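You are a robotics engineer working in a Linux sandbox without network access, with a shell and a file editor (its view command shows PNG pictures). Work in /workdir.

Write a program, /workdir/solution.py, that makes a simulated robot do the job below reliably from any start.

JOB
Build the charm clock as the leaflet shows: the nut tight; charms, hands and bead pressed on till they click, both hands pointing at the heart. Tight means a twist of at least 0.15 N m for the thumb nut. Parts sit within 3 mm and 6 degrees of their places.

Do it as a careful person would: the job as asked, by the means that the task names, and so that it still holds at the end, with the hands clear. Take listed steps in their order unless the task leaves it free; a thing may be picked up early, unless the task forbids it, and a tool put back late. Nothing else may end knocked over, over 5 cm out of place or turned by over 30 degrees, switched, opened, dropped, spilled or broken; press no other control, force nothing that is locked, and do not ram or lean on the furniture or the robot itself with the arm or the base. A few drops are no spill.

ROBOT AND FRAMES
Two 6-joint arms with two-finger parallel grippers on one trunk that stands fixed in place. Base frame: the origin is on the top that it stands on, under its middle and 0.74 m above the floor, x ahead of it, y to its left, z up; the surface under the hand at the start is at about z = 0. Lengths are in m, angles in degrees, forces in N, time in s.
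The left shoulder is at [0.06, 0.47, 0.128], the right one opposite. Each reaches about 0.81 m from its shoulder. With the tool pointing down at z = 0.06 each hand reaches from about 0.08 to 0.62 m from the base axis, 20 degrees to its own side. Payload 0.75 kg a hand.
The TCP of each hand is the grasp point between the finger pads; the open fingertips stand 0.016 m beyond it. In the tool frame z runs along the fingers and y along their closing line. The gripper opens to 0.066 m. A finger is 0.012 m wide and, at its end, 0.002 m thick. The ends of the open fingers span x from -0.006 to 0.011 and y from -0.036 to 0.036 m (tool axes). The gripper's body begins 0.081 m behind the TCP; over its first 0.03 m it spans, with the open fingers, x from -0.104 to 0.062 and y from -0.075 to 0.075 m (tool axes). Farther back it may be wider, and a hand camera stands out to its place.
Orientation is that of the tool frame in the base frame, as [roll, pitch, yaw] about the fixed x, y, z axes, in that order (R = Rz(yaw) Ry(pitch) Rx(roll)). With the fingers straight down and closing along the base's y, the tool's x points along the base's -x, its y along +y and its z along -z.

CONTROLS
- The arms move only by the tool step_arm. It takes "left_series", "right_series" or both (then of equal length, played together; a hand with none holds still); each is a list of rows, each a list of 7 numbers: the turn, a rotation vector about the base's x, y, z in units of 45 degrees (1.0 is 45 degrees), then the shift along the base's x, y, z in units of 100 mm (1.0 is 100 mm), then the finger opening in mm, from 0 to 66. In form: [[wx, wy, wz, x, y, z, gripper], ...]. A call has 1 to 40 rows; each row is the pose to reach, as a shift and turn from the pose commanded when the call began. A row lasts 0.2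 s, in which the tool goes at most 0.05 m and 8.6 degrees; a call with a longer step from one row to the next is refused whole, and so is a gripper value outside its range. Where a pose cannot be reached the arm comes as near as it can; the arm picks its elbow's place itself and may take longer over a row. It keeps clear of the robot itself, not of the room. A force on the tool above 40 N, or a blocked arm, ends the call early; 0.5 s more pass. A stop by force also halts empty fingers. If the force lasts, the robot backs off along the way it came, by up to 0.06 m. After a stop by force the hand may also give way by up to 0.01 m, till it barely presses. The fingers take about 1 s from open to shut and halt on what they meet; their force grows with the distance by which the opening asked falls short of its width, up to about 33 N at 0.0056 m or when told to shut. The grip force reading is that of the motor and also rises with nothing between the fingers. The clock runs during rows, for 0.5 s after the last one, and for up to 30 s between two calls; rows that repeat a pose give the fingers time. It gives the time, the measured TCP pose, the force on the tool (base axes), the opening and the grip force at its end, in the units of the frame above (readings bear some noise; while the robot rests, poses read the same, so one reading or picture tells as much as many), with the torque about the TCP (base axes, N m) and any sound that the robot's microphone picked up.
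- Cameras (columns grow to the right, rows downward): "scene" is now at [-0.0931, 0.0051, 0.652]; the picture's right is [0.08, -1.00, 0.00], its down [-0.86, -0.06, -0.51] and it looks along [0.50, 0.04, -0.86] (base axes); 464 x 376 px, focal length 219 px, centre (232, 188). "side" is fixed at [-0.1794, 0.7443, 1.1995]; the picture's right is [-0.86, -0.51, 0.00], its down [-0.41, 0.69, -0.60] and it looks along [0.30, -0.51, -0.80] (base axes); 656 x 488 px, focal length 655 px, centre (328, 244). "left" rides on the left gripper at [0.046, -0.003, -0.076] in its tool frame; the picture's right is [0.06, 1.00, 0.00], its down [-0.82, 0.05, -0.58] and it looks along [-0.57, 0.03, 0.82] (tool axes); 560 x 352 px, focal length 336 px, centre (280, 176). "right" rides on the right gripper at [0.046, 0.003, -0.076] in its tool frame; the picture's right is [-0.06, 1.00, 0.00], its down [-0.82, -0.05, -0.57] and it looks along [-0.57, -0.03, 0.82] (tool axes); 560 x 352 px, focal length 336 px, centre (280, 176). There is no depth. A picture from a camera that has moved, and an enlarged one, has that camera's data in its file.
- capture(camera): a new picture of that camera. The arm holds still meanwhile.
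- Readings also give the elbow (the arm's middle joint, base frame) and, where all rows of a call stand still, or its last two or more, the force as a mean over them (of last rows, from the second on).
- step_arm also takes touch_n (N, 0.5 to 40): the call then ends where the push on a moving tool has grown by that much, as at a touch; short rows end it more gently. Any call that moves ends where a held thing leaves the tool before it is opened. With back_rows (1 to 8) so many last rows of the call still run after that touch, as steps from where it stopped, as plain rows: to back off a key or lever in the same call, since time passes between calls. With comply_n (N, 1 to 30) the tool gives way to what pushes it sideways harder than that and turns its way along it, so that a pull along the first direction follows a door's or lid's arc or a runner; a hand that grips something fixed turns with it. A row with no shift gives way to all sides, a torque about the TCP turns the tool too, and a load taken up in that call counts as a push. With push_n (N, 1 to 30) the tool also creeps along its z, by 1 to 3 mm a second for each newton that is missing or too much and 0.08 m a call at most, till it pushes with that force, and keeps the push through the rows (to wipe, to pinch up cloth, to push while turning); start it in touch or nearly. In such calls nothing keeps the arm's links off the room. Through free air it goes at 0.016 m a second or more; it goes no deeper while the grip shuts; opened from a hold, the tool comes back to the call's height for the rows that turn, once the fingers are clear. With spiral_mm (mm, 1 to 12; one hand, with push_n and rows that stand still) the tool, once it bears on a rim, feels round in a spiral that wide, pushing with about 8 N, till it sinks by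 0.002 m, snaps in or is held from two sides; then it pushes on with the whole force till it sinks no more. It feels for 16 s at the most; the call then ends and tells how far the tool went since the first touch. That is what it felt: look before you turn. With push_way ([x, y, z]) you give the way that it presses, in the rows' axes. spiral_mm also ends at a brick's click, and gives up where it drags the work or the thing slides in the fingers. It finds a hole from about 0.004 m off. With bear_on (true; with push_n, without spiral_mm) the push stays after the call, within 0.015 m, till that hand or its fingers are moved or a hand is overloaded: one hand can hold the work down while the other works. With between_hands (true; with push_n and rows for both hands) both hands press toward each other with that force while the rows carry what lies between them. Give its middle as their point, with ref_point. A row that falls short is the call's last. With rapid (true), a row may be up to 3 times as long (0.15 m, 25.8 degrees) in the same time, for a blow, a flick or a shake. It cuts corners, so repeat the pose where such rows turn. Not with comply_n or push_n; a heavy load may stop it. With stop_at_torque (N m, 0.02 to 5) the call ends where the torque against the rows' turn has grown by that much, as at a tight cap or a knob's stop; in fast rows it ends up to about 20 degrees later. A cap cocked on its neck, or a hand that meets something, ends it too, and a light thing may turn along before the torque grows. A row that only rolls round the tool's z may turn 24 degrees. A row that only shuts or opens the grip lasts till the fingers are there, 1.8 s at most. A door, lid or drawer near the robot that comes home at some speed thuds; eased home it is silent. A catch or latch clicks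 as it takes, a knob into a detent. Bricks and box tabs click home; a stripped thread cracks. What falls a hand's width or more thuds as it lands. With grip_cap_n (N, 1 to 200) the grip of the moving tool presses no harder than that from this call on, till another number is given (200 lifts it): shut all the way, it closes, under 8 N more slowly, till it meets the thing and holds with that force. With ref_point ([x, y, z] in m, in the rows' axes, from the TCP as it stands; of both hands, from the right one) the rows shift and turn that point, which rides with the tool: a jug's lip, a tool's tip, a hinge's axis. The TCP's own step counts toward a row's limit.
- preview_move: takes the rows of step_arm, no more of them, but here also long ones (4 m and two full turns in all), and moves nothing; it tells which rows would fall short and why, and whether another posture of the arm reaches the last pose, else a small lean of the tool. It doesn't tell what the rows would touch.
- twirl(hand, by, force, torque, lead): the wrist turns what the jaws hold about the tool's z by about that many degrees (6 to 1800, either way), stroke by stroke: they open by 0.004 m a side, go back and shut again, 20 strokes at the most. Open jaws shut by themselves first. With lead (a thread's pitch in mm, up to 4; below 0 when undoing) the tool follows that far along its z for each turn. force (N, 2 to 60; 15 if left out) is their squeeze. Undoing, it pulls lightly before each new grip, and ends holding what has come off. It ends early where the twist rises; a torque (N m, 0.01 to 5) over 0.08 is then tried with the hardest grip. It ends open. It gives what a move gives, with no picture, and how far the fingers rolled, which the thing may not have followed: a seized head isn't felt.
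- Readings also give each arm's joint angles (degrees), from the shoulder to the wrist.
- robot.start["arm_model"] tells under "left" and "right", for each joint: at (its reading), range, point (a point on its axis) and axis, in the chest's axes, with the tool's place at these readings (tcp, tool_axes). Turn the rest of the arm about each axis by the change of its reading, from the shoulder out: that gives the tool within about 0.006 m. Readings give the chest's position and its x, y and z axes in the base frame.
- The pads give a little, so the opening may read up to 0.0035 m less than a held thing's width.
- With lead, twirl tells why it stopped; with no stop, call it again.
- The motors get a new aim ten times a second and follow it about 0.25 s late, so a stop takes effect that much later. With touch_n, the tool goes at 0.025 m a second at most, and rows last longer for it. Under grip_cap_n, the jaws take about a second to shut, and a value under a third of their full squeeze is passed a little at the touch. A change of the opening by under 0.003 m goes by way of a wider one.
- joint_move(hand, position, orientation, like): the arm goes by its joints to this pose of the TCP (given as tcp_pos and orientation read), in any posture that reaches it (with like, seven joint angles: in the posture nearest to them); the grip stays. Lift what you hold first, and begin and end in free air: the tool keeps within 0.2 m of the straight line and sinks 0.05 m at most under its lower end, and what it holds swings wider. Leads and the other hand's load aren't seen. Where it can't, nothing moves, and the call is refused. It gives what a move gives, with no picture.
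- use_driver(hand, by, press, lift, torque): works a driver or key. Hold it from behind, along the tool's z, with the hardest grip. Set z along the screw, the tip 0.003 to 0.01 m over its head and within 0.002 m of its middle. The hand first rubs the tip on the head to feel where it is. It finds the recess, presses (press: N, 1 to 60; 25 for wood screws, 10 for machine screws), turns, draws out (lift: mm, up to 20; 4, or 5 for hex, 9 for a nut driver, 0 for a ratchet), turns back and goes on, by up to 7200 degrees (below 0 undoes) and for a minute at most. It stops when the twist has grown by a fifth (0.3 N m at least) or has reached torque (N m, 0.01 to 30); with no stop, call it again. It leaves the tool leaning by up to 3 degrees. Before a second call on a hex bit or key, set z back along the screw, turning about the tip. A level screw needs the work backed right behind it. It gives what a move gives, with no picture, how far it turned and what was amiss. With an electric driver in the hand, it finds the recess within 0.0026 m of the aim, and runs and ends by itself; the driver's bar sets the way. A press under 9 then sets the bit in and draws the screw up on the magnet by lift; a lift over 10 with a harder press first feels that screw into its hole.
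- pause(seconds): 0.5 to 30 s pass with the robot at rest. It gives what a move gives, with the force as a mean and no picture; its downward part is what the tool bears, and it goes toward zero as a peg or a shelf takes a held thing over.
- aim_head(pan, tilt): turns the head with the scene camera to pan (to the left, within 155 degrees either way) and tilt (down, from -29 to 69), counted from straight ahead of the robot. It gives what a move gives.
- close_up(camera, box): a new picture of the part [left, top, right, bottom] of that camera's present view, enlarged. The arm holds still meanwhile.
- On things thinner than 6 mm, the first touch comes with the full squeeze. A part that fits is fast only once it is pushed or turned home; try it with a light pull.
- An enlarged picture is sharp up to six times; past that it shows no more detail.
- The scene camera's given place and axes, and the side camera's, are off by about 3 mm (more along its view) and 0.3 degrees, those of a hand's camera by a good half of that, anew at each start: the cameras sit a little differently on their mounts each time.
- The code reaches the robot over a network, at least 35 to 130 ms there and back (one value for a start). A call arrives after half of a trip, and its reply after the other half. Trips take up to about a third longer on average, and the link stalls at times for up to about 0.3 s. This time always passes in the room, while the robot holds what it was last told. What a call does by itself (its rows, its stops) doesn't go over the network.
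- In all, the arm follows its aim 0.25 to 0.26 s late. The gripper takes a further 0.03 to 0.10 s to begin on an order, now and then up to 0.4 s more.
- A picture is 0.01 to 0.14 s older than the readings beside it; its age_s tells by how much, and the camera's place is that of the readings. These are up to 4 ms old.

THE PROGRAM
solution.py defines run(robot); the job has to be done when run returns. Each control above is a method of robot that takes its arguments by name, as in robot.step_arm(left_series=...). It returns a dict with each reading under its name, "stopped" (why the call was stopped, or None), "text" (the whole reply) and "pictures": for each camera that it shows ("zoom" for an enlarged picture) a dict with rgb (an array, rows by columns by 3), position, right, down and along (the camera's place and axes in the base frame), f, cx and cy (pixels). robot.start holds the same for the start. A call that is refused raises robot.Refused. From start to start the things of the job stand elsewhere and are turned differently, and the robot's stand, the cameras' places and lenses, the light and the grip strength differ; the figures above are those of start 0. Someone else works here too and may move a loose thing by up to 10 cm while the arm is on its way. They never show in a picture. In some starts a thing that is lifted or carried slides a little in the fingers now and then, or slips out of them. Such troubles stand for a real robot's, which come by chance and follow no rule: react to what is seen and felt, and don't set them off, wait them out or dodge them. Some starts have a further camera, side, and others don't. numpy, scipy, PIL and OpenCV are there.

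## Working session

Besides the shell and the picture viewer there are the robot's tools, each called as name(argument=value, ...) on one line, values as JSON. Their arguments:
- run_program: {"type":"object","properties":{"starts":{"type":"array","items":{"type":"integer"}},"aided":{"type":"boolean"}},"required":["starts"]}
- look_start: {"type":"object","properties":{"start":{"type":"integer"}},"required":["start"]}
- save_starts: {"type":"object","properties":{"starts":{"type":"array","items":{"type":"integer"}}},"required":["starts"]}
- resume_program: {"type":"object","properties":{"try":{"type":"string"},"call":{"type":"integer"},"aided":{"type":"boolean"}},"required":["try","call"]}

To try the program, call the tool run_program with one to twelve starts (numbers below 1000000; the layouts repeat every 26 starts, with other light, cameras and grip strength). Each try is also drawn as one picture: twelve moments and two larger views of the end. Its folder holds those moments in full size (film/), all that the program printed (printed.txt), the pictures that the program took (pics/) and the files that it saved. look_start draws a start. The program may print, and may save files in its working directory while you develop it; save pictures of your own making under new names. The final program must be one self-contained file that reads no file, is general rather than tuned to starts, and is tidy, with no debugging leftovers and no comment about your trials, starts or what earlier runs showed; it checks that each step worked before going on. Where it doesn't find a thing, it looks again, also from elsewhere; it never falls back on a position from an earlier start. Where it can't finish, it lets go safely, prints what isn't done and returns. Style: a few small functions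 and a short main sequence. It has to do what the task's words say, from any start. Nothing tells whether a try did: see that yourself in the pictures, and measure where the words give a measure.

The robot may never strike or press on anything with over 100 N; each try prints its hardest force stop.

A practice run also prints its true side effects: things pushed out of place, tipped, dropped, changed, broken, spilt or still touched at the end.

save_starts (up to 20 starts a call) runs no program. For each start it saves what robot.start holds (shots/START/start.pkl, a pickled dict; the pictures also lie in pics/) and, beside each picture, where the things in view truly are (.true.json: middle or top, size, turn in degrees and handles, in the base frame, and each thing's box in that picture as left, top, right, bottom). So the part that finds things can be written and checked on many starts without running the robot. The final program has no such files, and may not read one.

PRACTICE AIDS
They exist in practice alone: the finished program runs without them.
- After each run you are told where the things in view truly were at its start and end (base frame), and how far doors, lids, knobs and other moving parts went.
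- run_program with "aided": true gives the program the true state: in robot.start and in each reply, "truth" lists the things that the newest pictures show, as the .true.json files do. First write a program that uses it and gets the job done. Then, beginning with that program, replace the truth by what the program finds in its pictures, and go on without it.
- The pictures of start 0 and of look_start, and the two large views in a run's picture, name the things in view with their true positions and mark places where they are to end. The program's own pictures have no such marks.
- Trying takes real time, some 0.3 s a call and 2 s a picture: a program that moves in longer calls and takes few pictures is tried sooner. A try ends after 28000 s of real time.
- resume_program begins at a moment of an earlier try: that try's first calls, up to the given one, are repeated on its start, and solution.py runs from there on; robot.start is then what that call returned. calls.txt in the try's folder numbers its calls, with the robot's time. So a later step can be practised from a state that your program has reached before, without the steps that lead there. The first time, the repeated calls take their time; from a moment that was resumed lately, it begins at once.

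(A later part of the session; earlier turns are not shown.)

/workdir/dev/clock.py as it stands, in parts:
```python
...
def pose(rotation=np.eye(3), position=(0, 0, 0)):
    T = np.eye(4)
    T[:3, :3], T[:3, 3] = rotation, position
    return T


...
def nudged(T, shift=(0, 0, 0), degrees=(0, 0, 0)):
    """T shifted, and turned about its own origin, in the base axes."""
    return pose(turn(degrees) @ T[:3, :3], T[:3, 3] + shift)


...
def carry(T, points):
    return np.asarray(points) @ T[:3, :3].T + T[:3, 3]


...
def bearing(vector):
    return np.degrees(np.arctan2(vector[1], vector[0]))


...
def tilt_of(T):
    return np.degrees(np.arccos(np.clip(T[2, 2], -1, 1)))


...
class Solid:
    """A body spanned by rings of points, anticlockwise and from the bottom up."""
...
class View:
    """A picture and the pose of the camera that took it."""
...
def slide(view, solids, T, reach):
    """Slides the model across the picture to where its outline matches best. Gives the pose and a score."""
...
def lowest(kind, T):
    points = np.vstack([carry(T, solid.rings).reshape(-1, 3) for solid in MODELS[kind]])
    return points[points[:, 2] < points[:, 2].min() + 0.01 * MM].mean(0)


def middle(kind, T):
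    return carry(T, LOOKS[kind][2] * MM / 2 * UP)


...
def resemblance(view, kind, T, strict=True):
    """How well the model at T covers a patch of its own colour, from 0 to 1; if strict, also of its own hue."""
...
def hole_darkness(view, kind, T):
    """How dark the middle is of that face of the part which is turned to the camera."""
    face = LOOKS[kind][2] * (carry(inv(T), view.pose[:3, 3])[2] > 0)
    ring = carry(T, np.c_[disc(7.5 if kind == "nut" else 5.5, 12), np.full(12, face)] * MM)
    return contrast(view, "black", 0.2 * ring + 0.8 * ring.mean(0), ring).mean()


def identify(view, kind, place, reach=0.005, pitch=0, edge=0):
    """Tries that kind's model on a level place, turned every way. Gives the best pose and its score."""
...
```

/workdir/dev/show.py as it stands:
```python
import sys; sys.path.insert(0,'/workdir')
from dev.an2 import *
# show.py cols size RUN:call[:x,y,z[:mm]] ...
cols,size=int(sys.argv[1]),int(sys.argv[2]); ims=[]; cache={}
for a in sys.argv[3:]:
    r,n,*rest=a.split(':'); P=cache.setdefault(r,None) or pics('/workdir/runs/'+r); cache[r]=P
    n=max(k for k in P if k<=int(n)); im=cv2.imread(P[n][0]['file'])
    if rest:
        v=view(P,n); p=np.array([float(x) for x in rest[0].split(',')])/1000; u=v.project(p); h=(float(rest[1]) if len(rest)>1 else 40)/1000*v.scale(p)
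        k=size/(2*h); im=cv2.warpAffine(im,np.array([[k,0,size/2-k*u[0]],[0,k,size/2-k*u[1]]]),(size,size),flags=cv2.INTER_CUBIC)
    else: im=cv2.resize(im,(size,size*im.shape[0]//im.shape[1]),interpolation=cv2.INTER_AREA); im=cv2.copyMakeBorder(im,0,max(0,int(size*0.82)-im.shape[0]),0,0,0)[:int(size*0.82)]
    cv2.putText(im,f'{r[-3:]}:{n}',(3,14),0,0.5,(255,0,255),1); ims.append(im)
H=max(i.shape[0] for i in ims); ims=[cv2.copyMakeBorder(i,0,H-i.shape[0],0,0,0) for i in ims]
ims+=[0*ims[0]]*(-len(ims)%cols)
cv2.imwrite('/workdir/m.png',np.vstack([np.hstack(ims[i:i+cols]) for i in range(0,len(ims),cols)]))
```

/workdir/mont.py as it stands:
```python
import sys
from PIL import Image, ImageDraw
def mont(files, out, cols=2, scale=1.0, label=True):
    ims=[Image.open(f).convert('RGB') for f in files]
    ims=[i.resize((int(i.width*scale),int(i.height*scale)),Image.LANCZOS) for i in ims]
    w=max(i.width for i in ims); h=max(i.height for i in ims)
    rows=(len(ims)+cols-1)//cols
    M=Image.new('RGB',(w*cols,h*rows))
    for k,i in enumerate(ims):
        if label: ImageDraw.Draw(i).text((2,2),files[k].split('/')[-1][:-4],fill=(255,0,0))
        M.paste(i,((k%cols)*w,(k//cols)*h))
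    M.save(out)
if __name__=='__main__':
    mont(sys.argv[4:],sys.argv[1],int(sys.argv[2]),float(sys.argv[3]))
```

View /workdir/m.png

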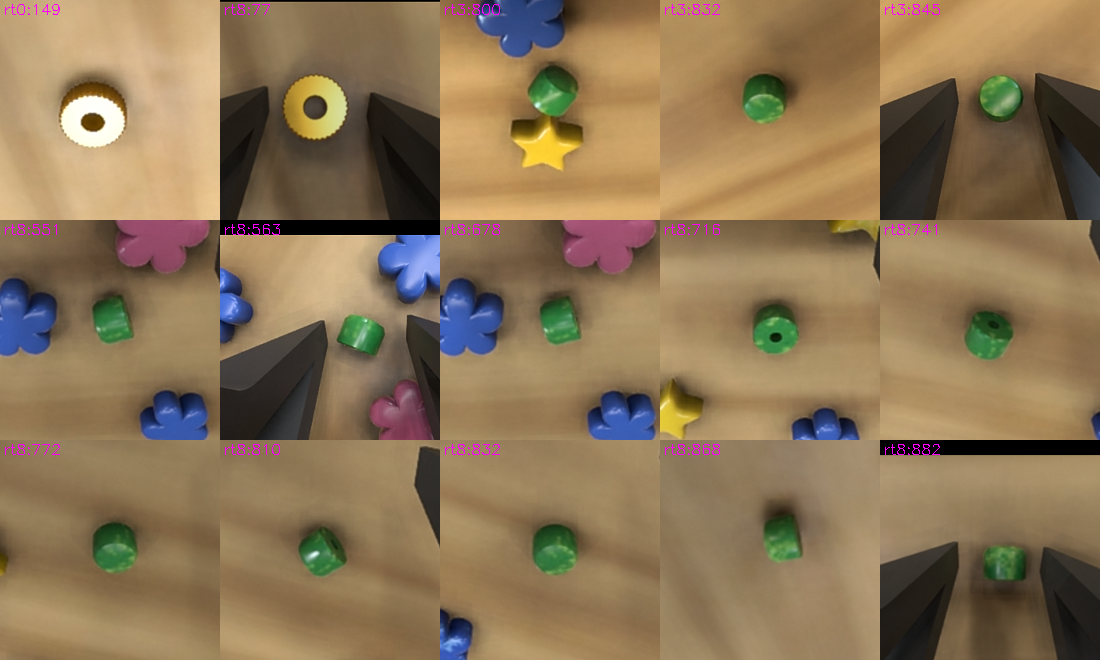

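```bash
cd /workdir && cat > dev/hl.py <<'E'
import sys; sys.path.insert(0,'/workdir')
from dev.an2 import *
def load(f):
    d=pickle.load(open(f,'rb')); vs=[]
    for w in d['views']:
        v=C.View.__new__(C.View); v.rgb=w['rgb'].astype(np.float32)/255; v.pose,v.f,v.centre=w['pose'],w['f'],w['centre']; v.size=np.array(v.rgb.shape[1::-1]); v.maps={}; v.mask=None
        v.blockers=[(C.Solid('',r,c,spacing=50),T) for r,c,T in w['blockers']]; vs.append(v)
    return vs,d['kind'],d['place'],d['truth']
def detail(f):
    vs,kind,place,tr=load(f); print(f[-24:],kind)
    stances=[(0,0),(C.ON_HEAD[kind],0),*((90,e) for e in C.EDGES[kind] if e<=C.LOOKS[kind][3])]
    G=[C.identify(vs[0],kind,place,0.008,*s)[0] for s in stances]
    G+=[C.nudged(T,2*(C.middle(kind,T)-T[:3,3]),180*C.UP) for T in G[2:]]
    for T in G:
        o=[]
        for v in vs:
            T,sh=C.fit([v],C.MODELS[kind],C.slide(v,C.MODELS[kind],T,0.008)[0],0.002,[0.02,0.02,0.004,1,1,20])
            eye=C.carry(C.inv(T),v.pose[:3,3])
            o.append(f'sh{sh:.2f} res{C.resemblance(v,kind,T):.2f} dark{C.hole_darkness(v,kind,T):.2f} face{eye[2]/np.linalg.norm(eye):.2f} z{C.lowest(kind,T)[2]*1000:.0f}')
        print(f'  t{C.tilt_of(T):.0f} ax{C.bearing(T[:2,2]):.0f}',' | '.join(o))
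if __name__=='__main__':
    for a in sys.argv[1:]:
        r,n=a.split(':'); detail(sorted(glob.glob(f'/workdir/runs/{r}/hl/{int(n):04d}_*'))[-1])
E
python3 dev/hl.py 041_start3:832 041_start8:772 041_start8:551 041_start8:716 041_start8:741 041_start0:149
```

```text
41_start3/hl/0832_33.pkl bead
  t1 ax-117 sh0.93 res0.88 dark0.62 face0.86 z-5 | sh0.92 res0.87 dark0.58 face0.79 z-5
  t180 ax117 sh0.93 res0.87 dark0.39 face-0.84 z-7 | sh0.91 res0.87 dark0.44 face-0.76 z-7
  t88 ax-129 sh0.96 res0.88 dark0.46 face0.56 z-10 | sh0.70 res0.88 dark0.37 face0.12 z-5
  t90 ax45 sh0.95 res0.88 dark0.24 face-0.50 z-9 | sh0.72 res0.87 dark0.17 face-0.11 z-2
41_start8/hl/0772_33.pkl bead
  t1 ax-13 sh0.96 res0.86 dark0.58 face0.83 z-1 | sh0.98 res0.87 dark0.53 face0.78 z-2
  t179 ax152 sh0.98 res0.86 dark0.43 face-0.81 z-3 | sh0.97 res0.88 dark0.25 face-0.75 z-3
  t89 ax-81 sh0.98 res0.88 dark0.36 face0.60 z-6 | sh0.89 res0.89 dark0.42 face0.27 z-3
  t92 ax102 sh0.96 res0.87 dark0.14 face-0.56 z-4 | sh0.73 res0.88 dark0.39 face-0.17 z3
41_start8/hl/0551_17.pkl bead
  t2 ax180 sh1.00 res0.88 dark0.15 face0.78 z-2 | sh0.66 res0.74 dark0.16 face0.86 z-7
  t178 ax-2 sh1.00 res0.88 dark-0.02 face-0.75 z-4 | sh0.62 res0.73 dark-0.15 face-0.84 z-9
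  t88 ax-161 sh0.94 res0.89 dark0.21 face0.27 z2 | sh0.68 res0.74 dark0.46 face0.59 z-10
  t90 ax30 sh0.87 res0.87 dark0.05 face-0.17 z5 | sh0.38 res0.61 dark0.41 face-0.49 z5
41_start8/hl/0716_29.pkl bead
  t0 ax-79 sh1.00 res0.84 dark0.65 face0.82 z-2 | sh1.00 res0.84 dark0.76 face0.82 z-1
  t179 ax153 sh1.00 res0.85 dark0.74 face-0.79 z-4 | sh1.00 res0.85 dark0.87 face-0.80 z-3
  t92 ax21 sh0.83 res0.84 dark0.16 face-0.11 z4 | sh0.88 res0.84 dark-0.14 face-0.58 z-3
  t90 ax-163 sh0.88 res0.83 dark0.26 face0.17 z-1 | sh0.95 res0.85 dark0.22 face0.61 z-5
41_start8/hl/0741_31.pkl bead
  t3 ax23 sh0.94 res0.84 dark-0.17 face0.83 z-11 | sh0.63 res0.86 dark0.18 face0.74 z-11
  t176 ax173 sh0.93 res0.86 dark-0.20 face-0.82 z-15 | sh0.22 res0.27 dark0.68 face-0.74 z-12
  t91 ax3 sh1.00 res0.85 dark0.18 face0.22 z-5 | sh1.00 res0.89 dark0.59 face-0.58 z-4
  t90 ax-179 sh0.89 res0.86 dark0.18 face-0.16 z-4 | sh1.00 res0.90 dark0.59 face0.59 z-5
041_start0/hl/0149_3.pkl nut
  t1 ax-61 sh0.98 res0.93 dark0.84 face0.82 z-0 | sh0.52 res0.00 dark-0.17 face0.81 z8
  t179 ax129 sh0.94 res0.93 dark0.87 face-0.79 z-1 | sh0.53 res0.00 dark-0.22 face-0.79 z7
  t86 ax168 sh0.90 res0.93 dark-0.19 face0.66 z-2 | sh0.29 res0.32 dark-0.09 face0.03 z-21
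  t89 ax-15 sh0.76 res0.91 dark-0.14 face-0.55 z-2 | sh0.28 res0.28 dark0.06 face0.06 z-6
```

```bash
cd /workdir && awk -F'[\\[|]' '$2>=68 && $2<=77' runs/041_start8/out.txt | cut -c1-130 | tail -11;  awk -F'[\\[|]' '$2>=870 && $2<=882' runs/041_start8/out.txt | cut -c1-130 | tail -12; awk -F'[\\[|]' '$2>=863 && $2<=885' runs/041_start3/out.txt | cut -c1-130 | tail -26; python3 mont.py m.png 3 0.45 runs/041_start8/ov/0077.jpg runs/041_start8/ov/0882.jpg runs/041_start3/ov/0845.jpg
```

```text
[70|60s]    l cmd[-174.2  -12.8 -106.5]68° got[-172.2  -15.9  -99.2] z61.1 F[-0.3 -0.7  0.4] Tz0.03 w36.6 
[71|60s]  sight nut [201.5  62.8  -8.2] y-1.2 t0.1 d [-4.0 -3.9 -8.2] share 1.00
[72|62s]    l cmd[ -7.1  -5.9 -29.7]1° got[ -7.4  -2.7 -32.3] z28.0 F[-0.6  3.3  0.1] Tz0.00 w36.6 
[73|62s]    l cmd[ 0.3 -3.2 -3.4]0° got[ 0.7 -4.2 -3.5] z24.5 F[-1.3  5.0  0.3] Tz0.00 w36.6 
[74|62s]  sight nut [199.4  63.7  -4.1] y-1.2 t0.1 d [-2.1  0.9  4.1] share 1.00
[75|64s]    l cmd[-2.2  1.6 -8.6]0° got[-0.1 -1.1 -4.2] z19.9 F[ 0.3 -0.8  0.5] Tz0.04 w36.6 
[76|64s]    l cmd[-2.1  2.7 -4.9]0° got[-1.4  1.8 -3.4] z16.5 F[ 1.3 -4.5 10.7] Tz-0.02 w36.6 
[77|64s] !! sight the nut is not where it was
[77|64s] !! pick_up the nut is not where it was
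[77|64s] !! fasten_nut the nut is not where it was
[77|64s] TAKE_STOCK clicks 0 done 1
[874|1084s]    l cmd[ 1.2 -0.2 -2.2]0° got[ 0.9  1.3 -3.2] z32.9 F[-1.1  0.7  1.0] Tz-0.06 w30.1 
[875|1084s]  sight bead [222.1 146.7   1.6] y-143.7 t90.2 d [ 0.5 -1.4  0.7] share 0.80
[876|1085s]    l cmd[  0.8  -2.7 -18.0]1° got[  3.1  -3.0 -15.2] z17.4 F[-0.1  2.2  9.4] Tz-0.12 w30.0 
[877|1085s]  sight bead [220.7 146.1  10.4] y-145.4 t90.3 d [-1.5 -0.6 -0.0] share 0.56
[878|1086s]    l cmd[ 0.0  0.0 18.0]0° got[-3.0  3.7  3.5] z20.5 F[-0.3 -0.1 -2.7] Tz0.06 w30.1 
[879|1087s]    l cmd[-0.5 -3.4  0.0]0° got[ 0.0 -3.8  2.4] z22.9 F[-0.5  0.0 -1.5] Tz0.00 w30.1 
[880|1088s]    l cmd[-0.5  0.4 -2.4]0° got[ 0.1 -0.2  0.2] z23.1 F[ 0.4  0.2 -1.0] Tz-0.03 w30.1 
[881|1088s]    l cmd[-0.6  0.6 -2.6]0° got[ 0.5 -0.5 -0.4] z22.7 F[ 1.3 -1.7 -0.2] Tz-0.05 w30.1 
[882|1088s] !! sight the bead is not where it was
[882|1088s] !! pick_up the bead is not where it was
[882|1088s] !! press_fit the bead is not where it was
[882|1088s] TAKE_STOCK clicks 2 done 4
[863|1142s] PICK bead right cost 2.2 at [ 455.7 -360.4   12.0] y-161.0 t179.6 heading -131 tilt -38 spin 0
[864|1158s]    r cmd[ 44.4 -31.3  -4.1]107° got[ 44.6 -31.1  -6.2] z50.1 F[ 1.0 -0.2  1.6] Tz0.05 w29.8 
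[865|1158s]  sight bead [ 451.9 -350.1   -1.9] y-158.3 t179.7 d [ -3.8  10.3 -13.9] share 0.91
[866|1159s]    r cmd[ -7.1   6.1 -22.8]2° got[ -8.0   3.4 -22.4] z28.0 F[ 0.0 -0.8  1.6] Tz0.07 w29.8 
[867|1160s]    r cmd[ 0.9  2.7 -2.6]0° got[-1.6  3.8 -5.7] z22.3 F[-2.2 -0.2  0.6] Tz-0.04 w29.8 
[868|1160s]  sight bead [ 452.8 -348.9    1.7] y-162.0 t179.0 d [0.9 1.2 3.6] share 0.86
[869|1161s]    r cmd[  2.4   0.5 -14.3]4° got[ 5.0  0.2 -7.3] z15.3 F[-13.3  -4.2  18.5] Tz-0.14 w28.6 
[870|1161s]  sight bead [ 454.1 -347.5   -3.8] y-162.5 t178.0 d [ 1.3  1.3 -5.5] share 0.90
[871|1162s]    r cmd[ 0.0  0.0 18.0]0° got[-6.1 -0.3  0.7] z16.5 F[-0.2  0.2 -2.6] Tz-0.07 w30.1 
[872|1163s]    r cmd[  4.4   2.0 -14.1]3° got[10.1  4.2 -1.0] z15.5 F[-2.7 -1.2  6.7] Tz0.02 w29.5 
[873|1163s]  sight bead [ 454.0 -348.6    2.2] y-157.6 t177.0 d [-0.1 -1.1  6.0] share 0.82
[874|1164s]    r cmd[ 0.0  0.0 18.0]0° got[-5.0 -1.9  4.8] z20.9 F[ 0.6  0.0 -1.7] Tz-0.08 w29.9 
[875|1165s]    r cmd[ -0.6  -1.9 -12.6]5° got[ 0.4 -2.3 -4.6] z16.3 F[-3.6 -0.5  0.7] Tz-0.06 w29.9 
[876|1166s]    r cmd[-1.0  0.4 -8.4]0° got[ 2.8 -0.7 -0.2] z16.1 F[-11.7  -5.4  17.7] Tz-0.15 w28.5 
[877|1166s]  sight bead [ 453.5 -346.9   -3.1] y-159.6 t174.7 d [-0.5  1.7 -5.3] share 0.93
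[878|1167s]    r cmd[ 0.0  0.0 18.0]0° got[-4.9 -0.4  2.8] z19.3 F[ 0.4 -0.6 -2.4] Tz-0.02 w30.1 
[879|1168s]    r cmd[ -0.3   2.7 -16.1]2° got[ 4.7  3.7 -2.5] z16.8 F[-6.9 -3.5 11.2] Tz-0.05 w29.2 
[880|1168s]  sight bead [ 454.0 -347.5   -2.5] y-148.4 t172.2 d [ 0.4 -0.6  0.6] share 0.88
[881|1169s]    r cmd[ 0.0  0.0 18.0]0° got[-5.7 -0.5  3.7] z21.0 F[ 0.9 -0.3 -1.9] Tz-0.06 w30.2 
[882|1170s]    r cmd[  2.4  -2.3 -17.2]11° got[ 3.3 -1.8 -3.0] z18.0 F[-13.1  -4.4  17.9] Tz-0.21 w28.5 
[883|1170s]  sight bead [ 451.7 -347.9   -2.3] y-160.6 t173.0 d [-2.2 -0.4  0.2] share 0.83
[884|1171s]    r cmd[ 0.0  0.0 18.0]0° got[-2.8  0.5  0.7] z19.3 F[-0.7  0.5 -2.0] Tz-0.09 w30.2 
[885|1172s]    r cmd[ -3.1  -0.2 -15.5]12° got[ 2.9  3.1 -1.9] z17.4 F[1.8 0.9 6.5] Tz0.05 w29.4 
[885|1172s] !! pick_up the fingers did not get around the bead
[885|1172s] !! press_fit the fingers did not get around the bead
[885|1172s] TAKE_STOCK clicks 2 done 4
```

View /workdir/m.png

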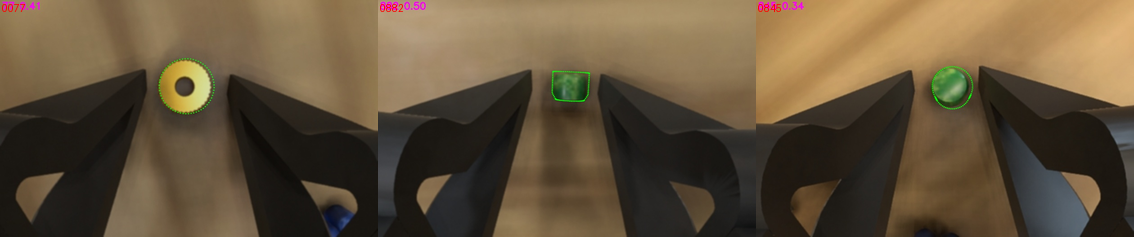

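```bash
cd /workdir && python3 - <<'E'
import pickle,numpy as np
L=pickle.load(open('runs/041_start3/log.pkl','rb'))
print(sorted({t['name'] for e in L for t in e[3].get('truth') or []}))
sc=[e[0] for e in L if e[1]=='capture' and e[2]['camera']=='scene']; print(sc[:40])
E
python3 dev/show.py 3 400 041_start3:335 041_start3:602 041_start3:786
```

```text
['clock case', 'clock dial', 'flower charm', 'heart charm', 'hour hand', 'star charm', 'thumb nut']
[6, 7, 10, 53, 56, 96, 99, 158, 161, 302, 305, 333, 336, 429, 432, 498, 501, 562, 565, 601, 604, 665, 668, 787, 790, 848, 851, 888, 891, 917, 920, 959, 962, 1001, 1004, 1030, 1033, 1060, 1063, 1185]
```

View /workdir/m.png

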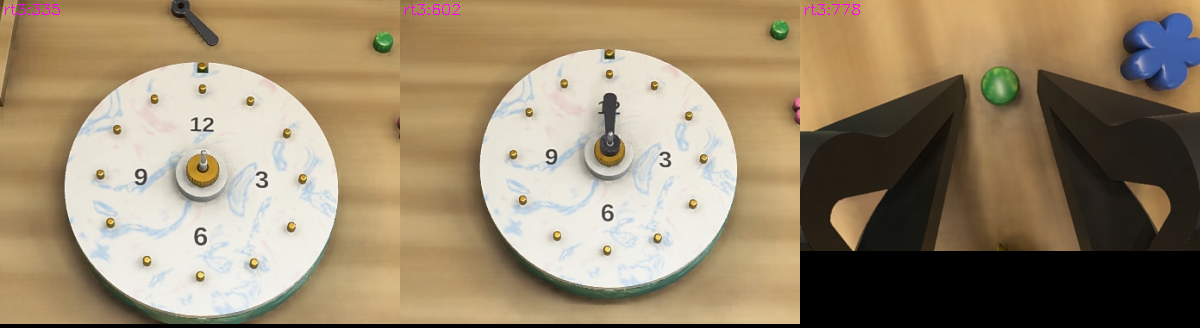

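```bash
cd /workdir && b=041_start3; python3 dev/show.py 3 400 $b:6:400,250,0:330 $b:96:400,250,0:330 $b:158:400,250,0:330 $b:429:400,250,0:330 $b:601:400,250,0:330 $b:787:400,250,0:330
```

```text
(no output)
```

View /workdir/m.png

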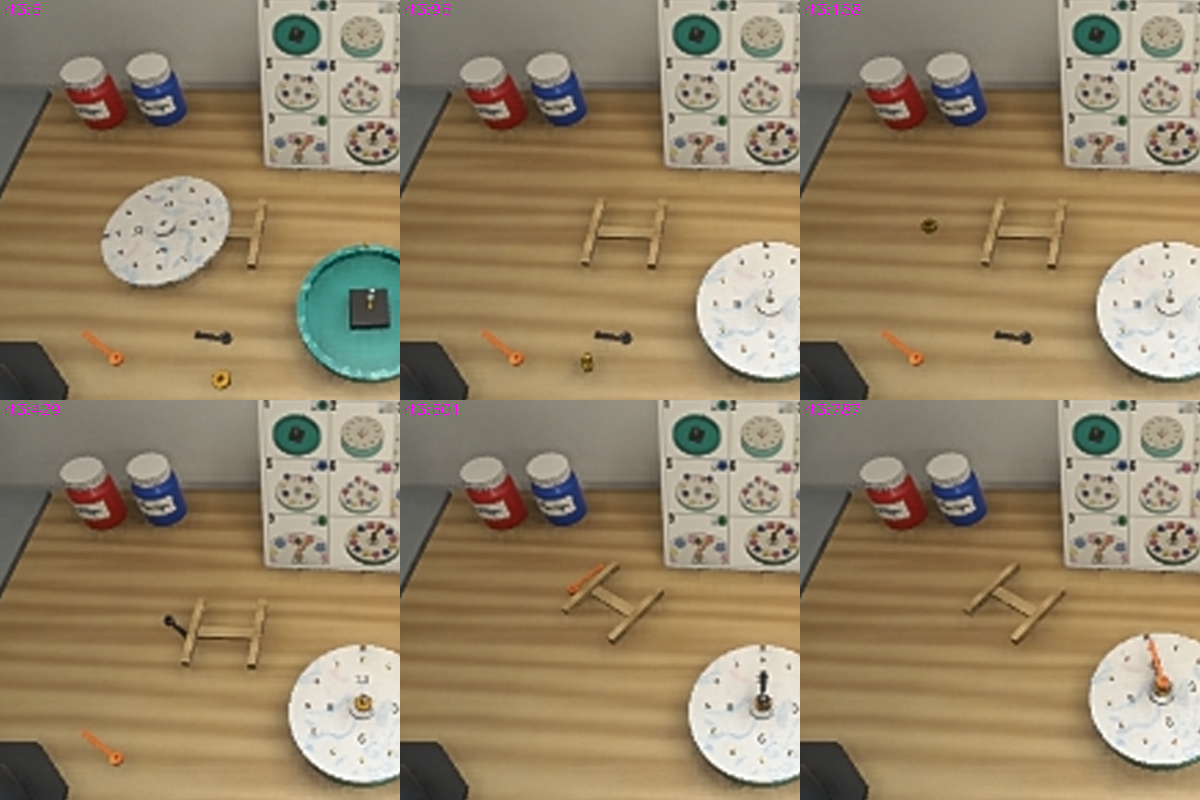

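```bash
cd /workdir && wc -l src/*.py && cat src/a_geometry.py src/b_models.py
```

```text
   92 src/a_geometry.py
  110 src/b_models.py
  190 src/c_vision.py
  203 src/d_finding.py
  218 src/e_robot.py
  132 src/f_planning.py
  182 src/g_bench.py
  405 src/h_steps.py
  115 src/i_main.py
 1647 total
"""Builds the charm clock: dial, thumb nut, twelve charms, two hands and the bead.

The head camera finds the parts roughly. The hand cameras then fit 3D models to
the outlines of the part and of the clock, and the arm corrects until they agree.
Lengths are in m and angles in degrees; poses are 4 x 4 matrices in the base frame.
"""
import collections
import contextlib
import functools
from dataclasses import dataclass, replace

import cv2
import numpy as np
from scipy.spatial.transform import Rotation

MM = 0.001
UP = np.array([0.0, 0.0, 1.0])


class Trouble(Exception):
    """A step did not work."""


# ---------------------------------------------------------------- poses

def pose(rotation=np.eye(3), position=(0, 0, 0)):
    T = np.eye(4)
    T[:3, :3], T[:3, 3] = rotation, position
    return T


def turn(degrees):
    return Rotation.from_rotvec(degrees, degrees=True).as_matrix()


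def turn_of(R):
    return Rotation.from_matrix(R).as_rotvec(degrees=True)


def level(x, y, z=0.0, yaw=0.0):
    return pose(turn([0, 0, yaw]), (x, y, z))


def nudged(T, shift=(0, 0, 0), degrees=(0, 0, 0)):
    """T shifted, and turned about its own origin, in the base axes."""
    return pose(turn(degrees) @ T[:3, :3], T[:3, 3] + shift)


def gap(goal, T):
    """The shift and turn that take T to goal."""
    return goal[:3, 3] - T[:3, 3], turn_of(goal[:3, :3] @ T[:3, :3].T)


def moved_like(T, seen):
    """T, slid and turned in the level plane to where it was seen."""
    shift, turned = gap(seen, T)
    return nudged(T, shift * [1, 1, 0], turned * UP)


def carry(T, points):
    return np.asarray(points) @ T[:3, :3].T + T[:3, 3]


def wrap(angle, period=360.0):
    return (angle + period / 2) % period - period / 2


def bearing(vector):
    return np.degrees(np.arctan2(vector[1], vector[0]))


def polar(radius, angle):
    return np.stack([radius * np.cos(np.radians(angle)), radius * np.sin(np.radians(angle))], -1)


def yaw_of(T):
    return bearing(T[:2, 0])


def tilt_of(T):
    return np.degrees(np.arccos(np.clip(T[2, 2], -1, 1)))


def righting(T):
    """The smallest turn that sets T's z axis upright."""
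    axis = np.cross(T[:3, 2], [0, 0, 1])
    return axis / max(norm(axis), 1e-9) * tilt_of(T)


inv, norm = np.linalg.inv, np.linalg.norm


# ---------------------------------------------------------------- shapes of the parts

class Solid:
    """A body spanned by rings of points, anticlockwise and from the bottom up."""

    def __init__(self, colour, rings, convex=True, spacing=1.0):
        self.colour, self.rings, self.convex = colour, rings, convex
        self.middle = rings.mean((0, 1))
        ahead = np.roll(rings, -1, 1)
        sides = np.cross(ahead[:-1] - rings[1:], ahead[1:] - rings[:-1])
        lid = np.cross(rings[:1], ahead[:1]).sum(1, keepdims=True) + 0 * rings[:1]
        faces = np.concatenate([-lid, sides, lid])
        faces /= norm(faces, axis=-1, keepdims=True)
        start, end, one, other = (np.concatenate(pair).reshape(-1, 3) for pair in (
            (rings, rings[:-1]), (ahead, rings[1:]), (faces[:-1], faces[1:-1]), (faces[1:], np.roll(faces[1:-1], 1, 1))))
        counts = np.maximum(1, np.round(norm(end - start, axis=1) / (spacing * MM))).astype(int)
        edge = np.repeat(np.arange(len(counts)), counts)
        share = np.concatenate([(np.arange(n) + 0.5) / n for n in counts])[:, None]
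        self.points = start[edge] + (end - start)[edge] * share
        self.along = ((end - start) / norm(end - start, axis=1, keepdims=True))[edge]
        self.faces = one[edge], other[edge]

    def rim(self, eye):
        """The points where the surface turns away from the eye, with their tangents and normals."""
        one, other = self.faces
        sight = eye - self.points
        keep = np.sum(one * sight, 1) * np.sum(other * sight, 1) < 0
        return self.points[keep], self.along[keep], (one + other)[keep]

    def at(self, T):
        return Solid(self.colour, carry(T, self.rings), self.convex)


def prism(colour, shape, levels, convex=True, spacing=1.0):
    """A flat shape (mm) drawn upward through levels of (height in mm, scale)."""
    return Solid(colour, np.array([np.c_[shape * s, np.full(len(shape), z)] for z, s in levels]) * MM, convex, spacing)


def disc(radius, sides=32):
    return polar(radius, np.arange(sides) * 360 / sides)


def box(x0, x1, y0, y1):
    return np.array([[x0, y0], [x1, y0], [x1, y1], [x0, y1]], float)


def mirrored(half):
    """The shape whose upper half, from the +x axis round to the -x axis, is given."""
    half = np.array(half, float)
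    return np.vstack([half, half[-2:0:-1] * [1, -1]])


def five_fold(angles, radii):
    """The shape with these radii from a tip (0 degrees) to the next valley (36 degrees), one tip toward three o'clock."""
    angles, radii = np.r_[angles, 72 - np.array(angles[-2:0:-1])], np.r_[radii, radii[-2:0:-1]]
    return np.vstack([polar(radii, angles + 72 * k - 90) for k in range(5)])


def clock_hand(colour, length, root, tip):
    blade = np.vstack([[5, -root], [length - tip, 0] + polar(tip, np.arange(-90, 91, 30)), [5, root]])
    return [prism(colour, blade, [(0, 1), (2.3, 1)]), prism(colour, disc(8), [(0.3, 1), (9, 1)])]


def fingers(width):
    """The two finger wedges in the tool frame."""
    half = width / 2 / MM
    return [Solid("black", MM * np.array([
        np.c_[box(back, front, *sorted([side * (half + inner), side * (half + outer)])), np.full(4, z)]
        for back, front, inner, outer, z in ((-22.4, 20.4, 5.6, 27.1, -44), (-1.7, 8.3, 0, 1.7, 15.6))]))
        for side in (1, -1)]


def knuckles(width):
    """The roots of the fingers, which fill the lower corners of a hand camera's view."""
    return [prism("", box(-25, 25, *sorted([side * (width / 2 / MM + 14), side * 90])), [(-50, 1), (-42, 1)], spacing=50)
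            for side in (1, -1)]


def hour_place(hour, z):
    return level(*polar(74 * MM, -30 * hour), z)


# Each model has its origin at the bottom of its hole or axis, and its x toward twelve o'clock.
DOMED = [(0, 1), (8.8, 1), (10.1, 0.95), (12, 0.6)]
FLOWER = five_fold([0, 10, 20, 30, 36], [14.7, 14.35, 13.13, 10.88, 8.1])
STAR = five_fold([0, 12, 24, 36], [14.8, 11.1, 8.7, 8.0])
HEART = mirrored([[6.8, 0], [9.4, 2.1], [10.8, 4.4], [11.2, 6.6], [10.7, 9], [9.3, 11.1], [7.2, 12.5], [4.7, 13.1],
                  [2.1, 12.5], [-0.7, 10.8], [-5, 6.1], [-9.2, 1.6], [-11.3, 0]])
PIN = prism("brass", disc(2.93, 12), [(0, 1), (5, 1), (5.8, 0.73)], spacing=0.7)
PEGS = [PIN.at(hour_place(hour, 6 * MM)) for hour in range(12)]
SHELL = prism("teal", disc(99.85, 96), [(0.4, 1), (23.6, 1)], spacing=3)
SPINDLE = [prism("", disc(r, 12), [(low, 1), (high, 1)]) for r, low, high in ((4, 24, 49), (3, 49, 58), (2, 58, 74))]
MOVEMENT = prism("black", polar(37.9, np.add.outer([45, 135, 225, 315], [-2, 2]).ravel()), [(6.4, 1), (21.6, 1)], spacing=2)
NOTCH_PIN = prism("brass", disc(3.4, 12) + [95.1, 0], [(24, 1), (32, 1)], spacing=0.4)
LEAN = np.tan(np.radians(30))
LEAFLET = Solid("", np.array([np.c_[box(z * LEAN, z * LEAN + 0.004, -0.215, 0.215), np.full(4, z)] for z in (0, 0.27)]), spacing=50)
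MODELS = {
    "case": [SHELL, MOVEMENT, NOTCH_PIN, *SPINDLE],
    "dial": [prism("white", disc(100, 96), [(0, 1), (6, 1)], spacing=3), prism("", disc(18), [(6, 1), (16, 1)]), *PEGS],
    "nut": [prism("brass", disc(11.6), [(0, 1), (8, 1), (9, 0.94)])],
    "heart": [prism("red", HEART, DOMED, convex=False, spacing=0.8)],
    "star": [prism("yellow", STAR, DOMED, convex=False, spacing=0.8)],
    "blue flower": [prism("blue", FLOWER, DOMED, convex=False, spacing=0.8)],
    "pink flower": [prism("pink", FLOWER, DOMED, convex=False, spacing=0.8)],
    "hour hand": clock_hand("black", 46, 2.7, 5.5),
    "minute hand": clock_hand("orange", 70, 3.0, 3.9),
    "bead": [prism("green", disc(8), [(0, 1), (9.4, 1), (12, 0.8)], spacing=0.7)],
}
```

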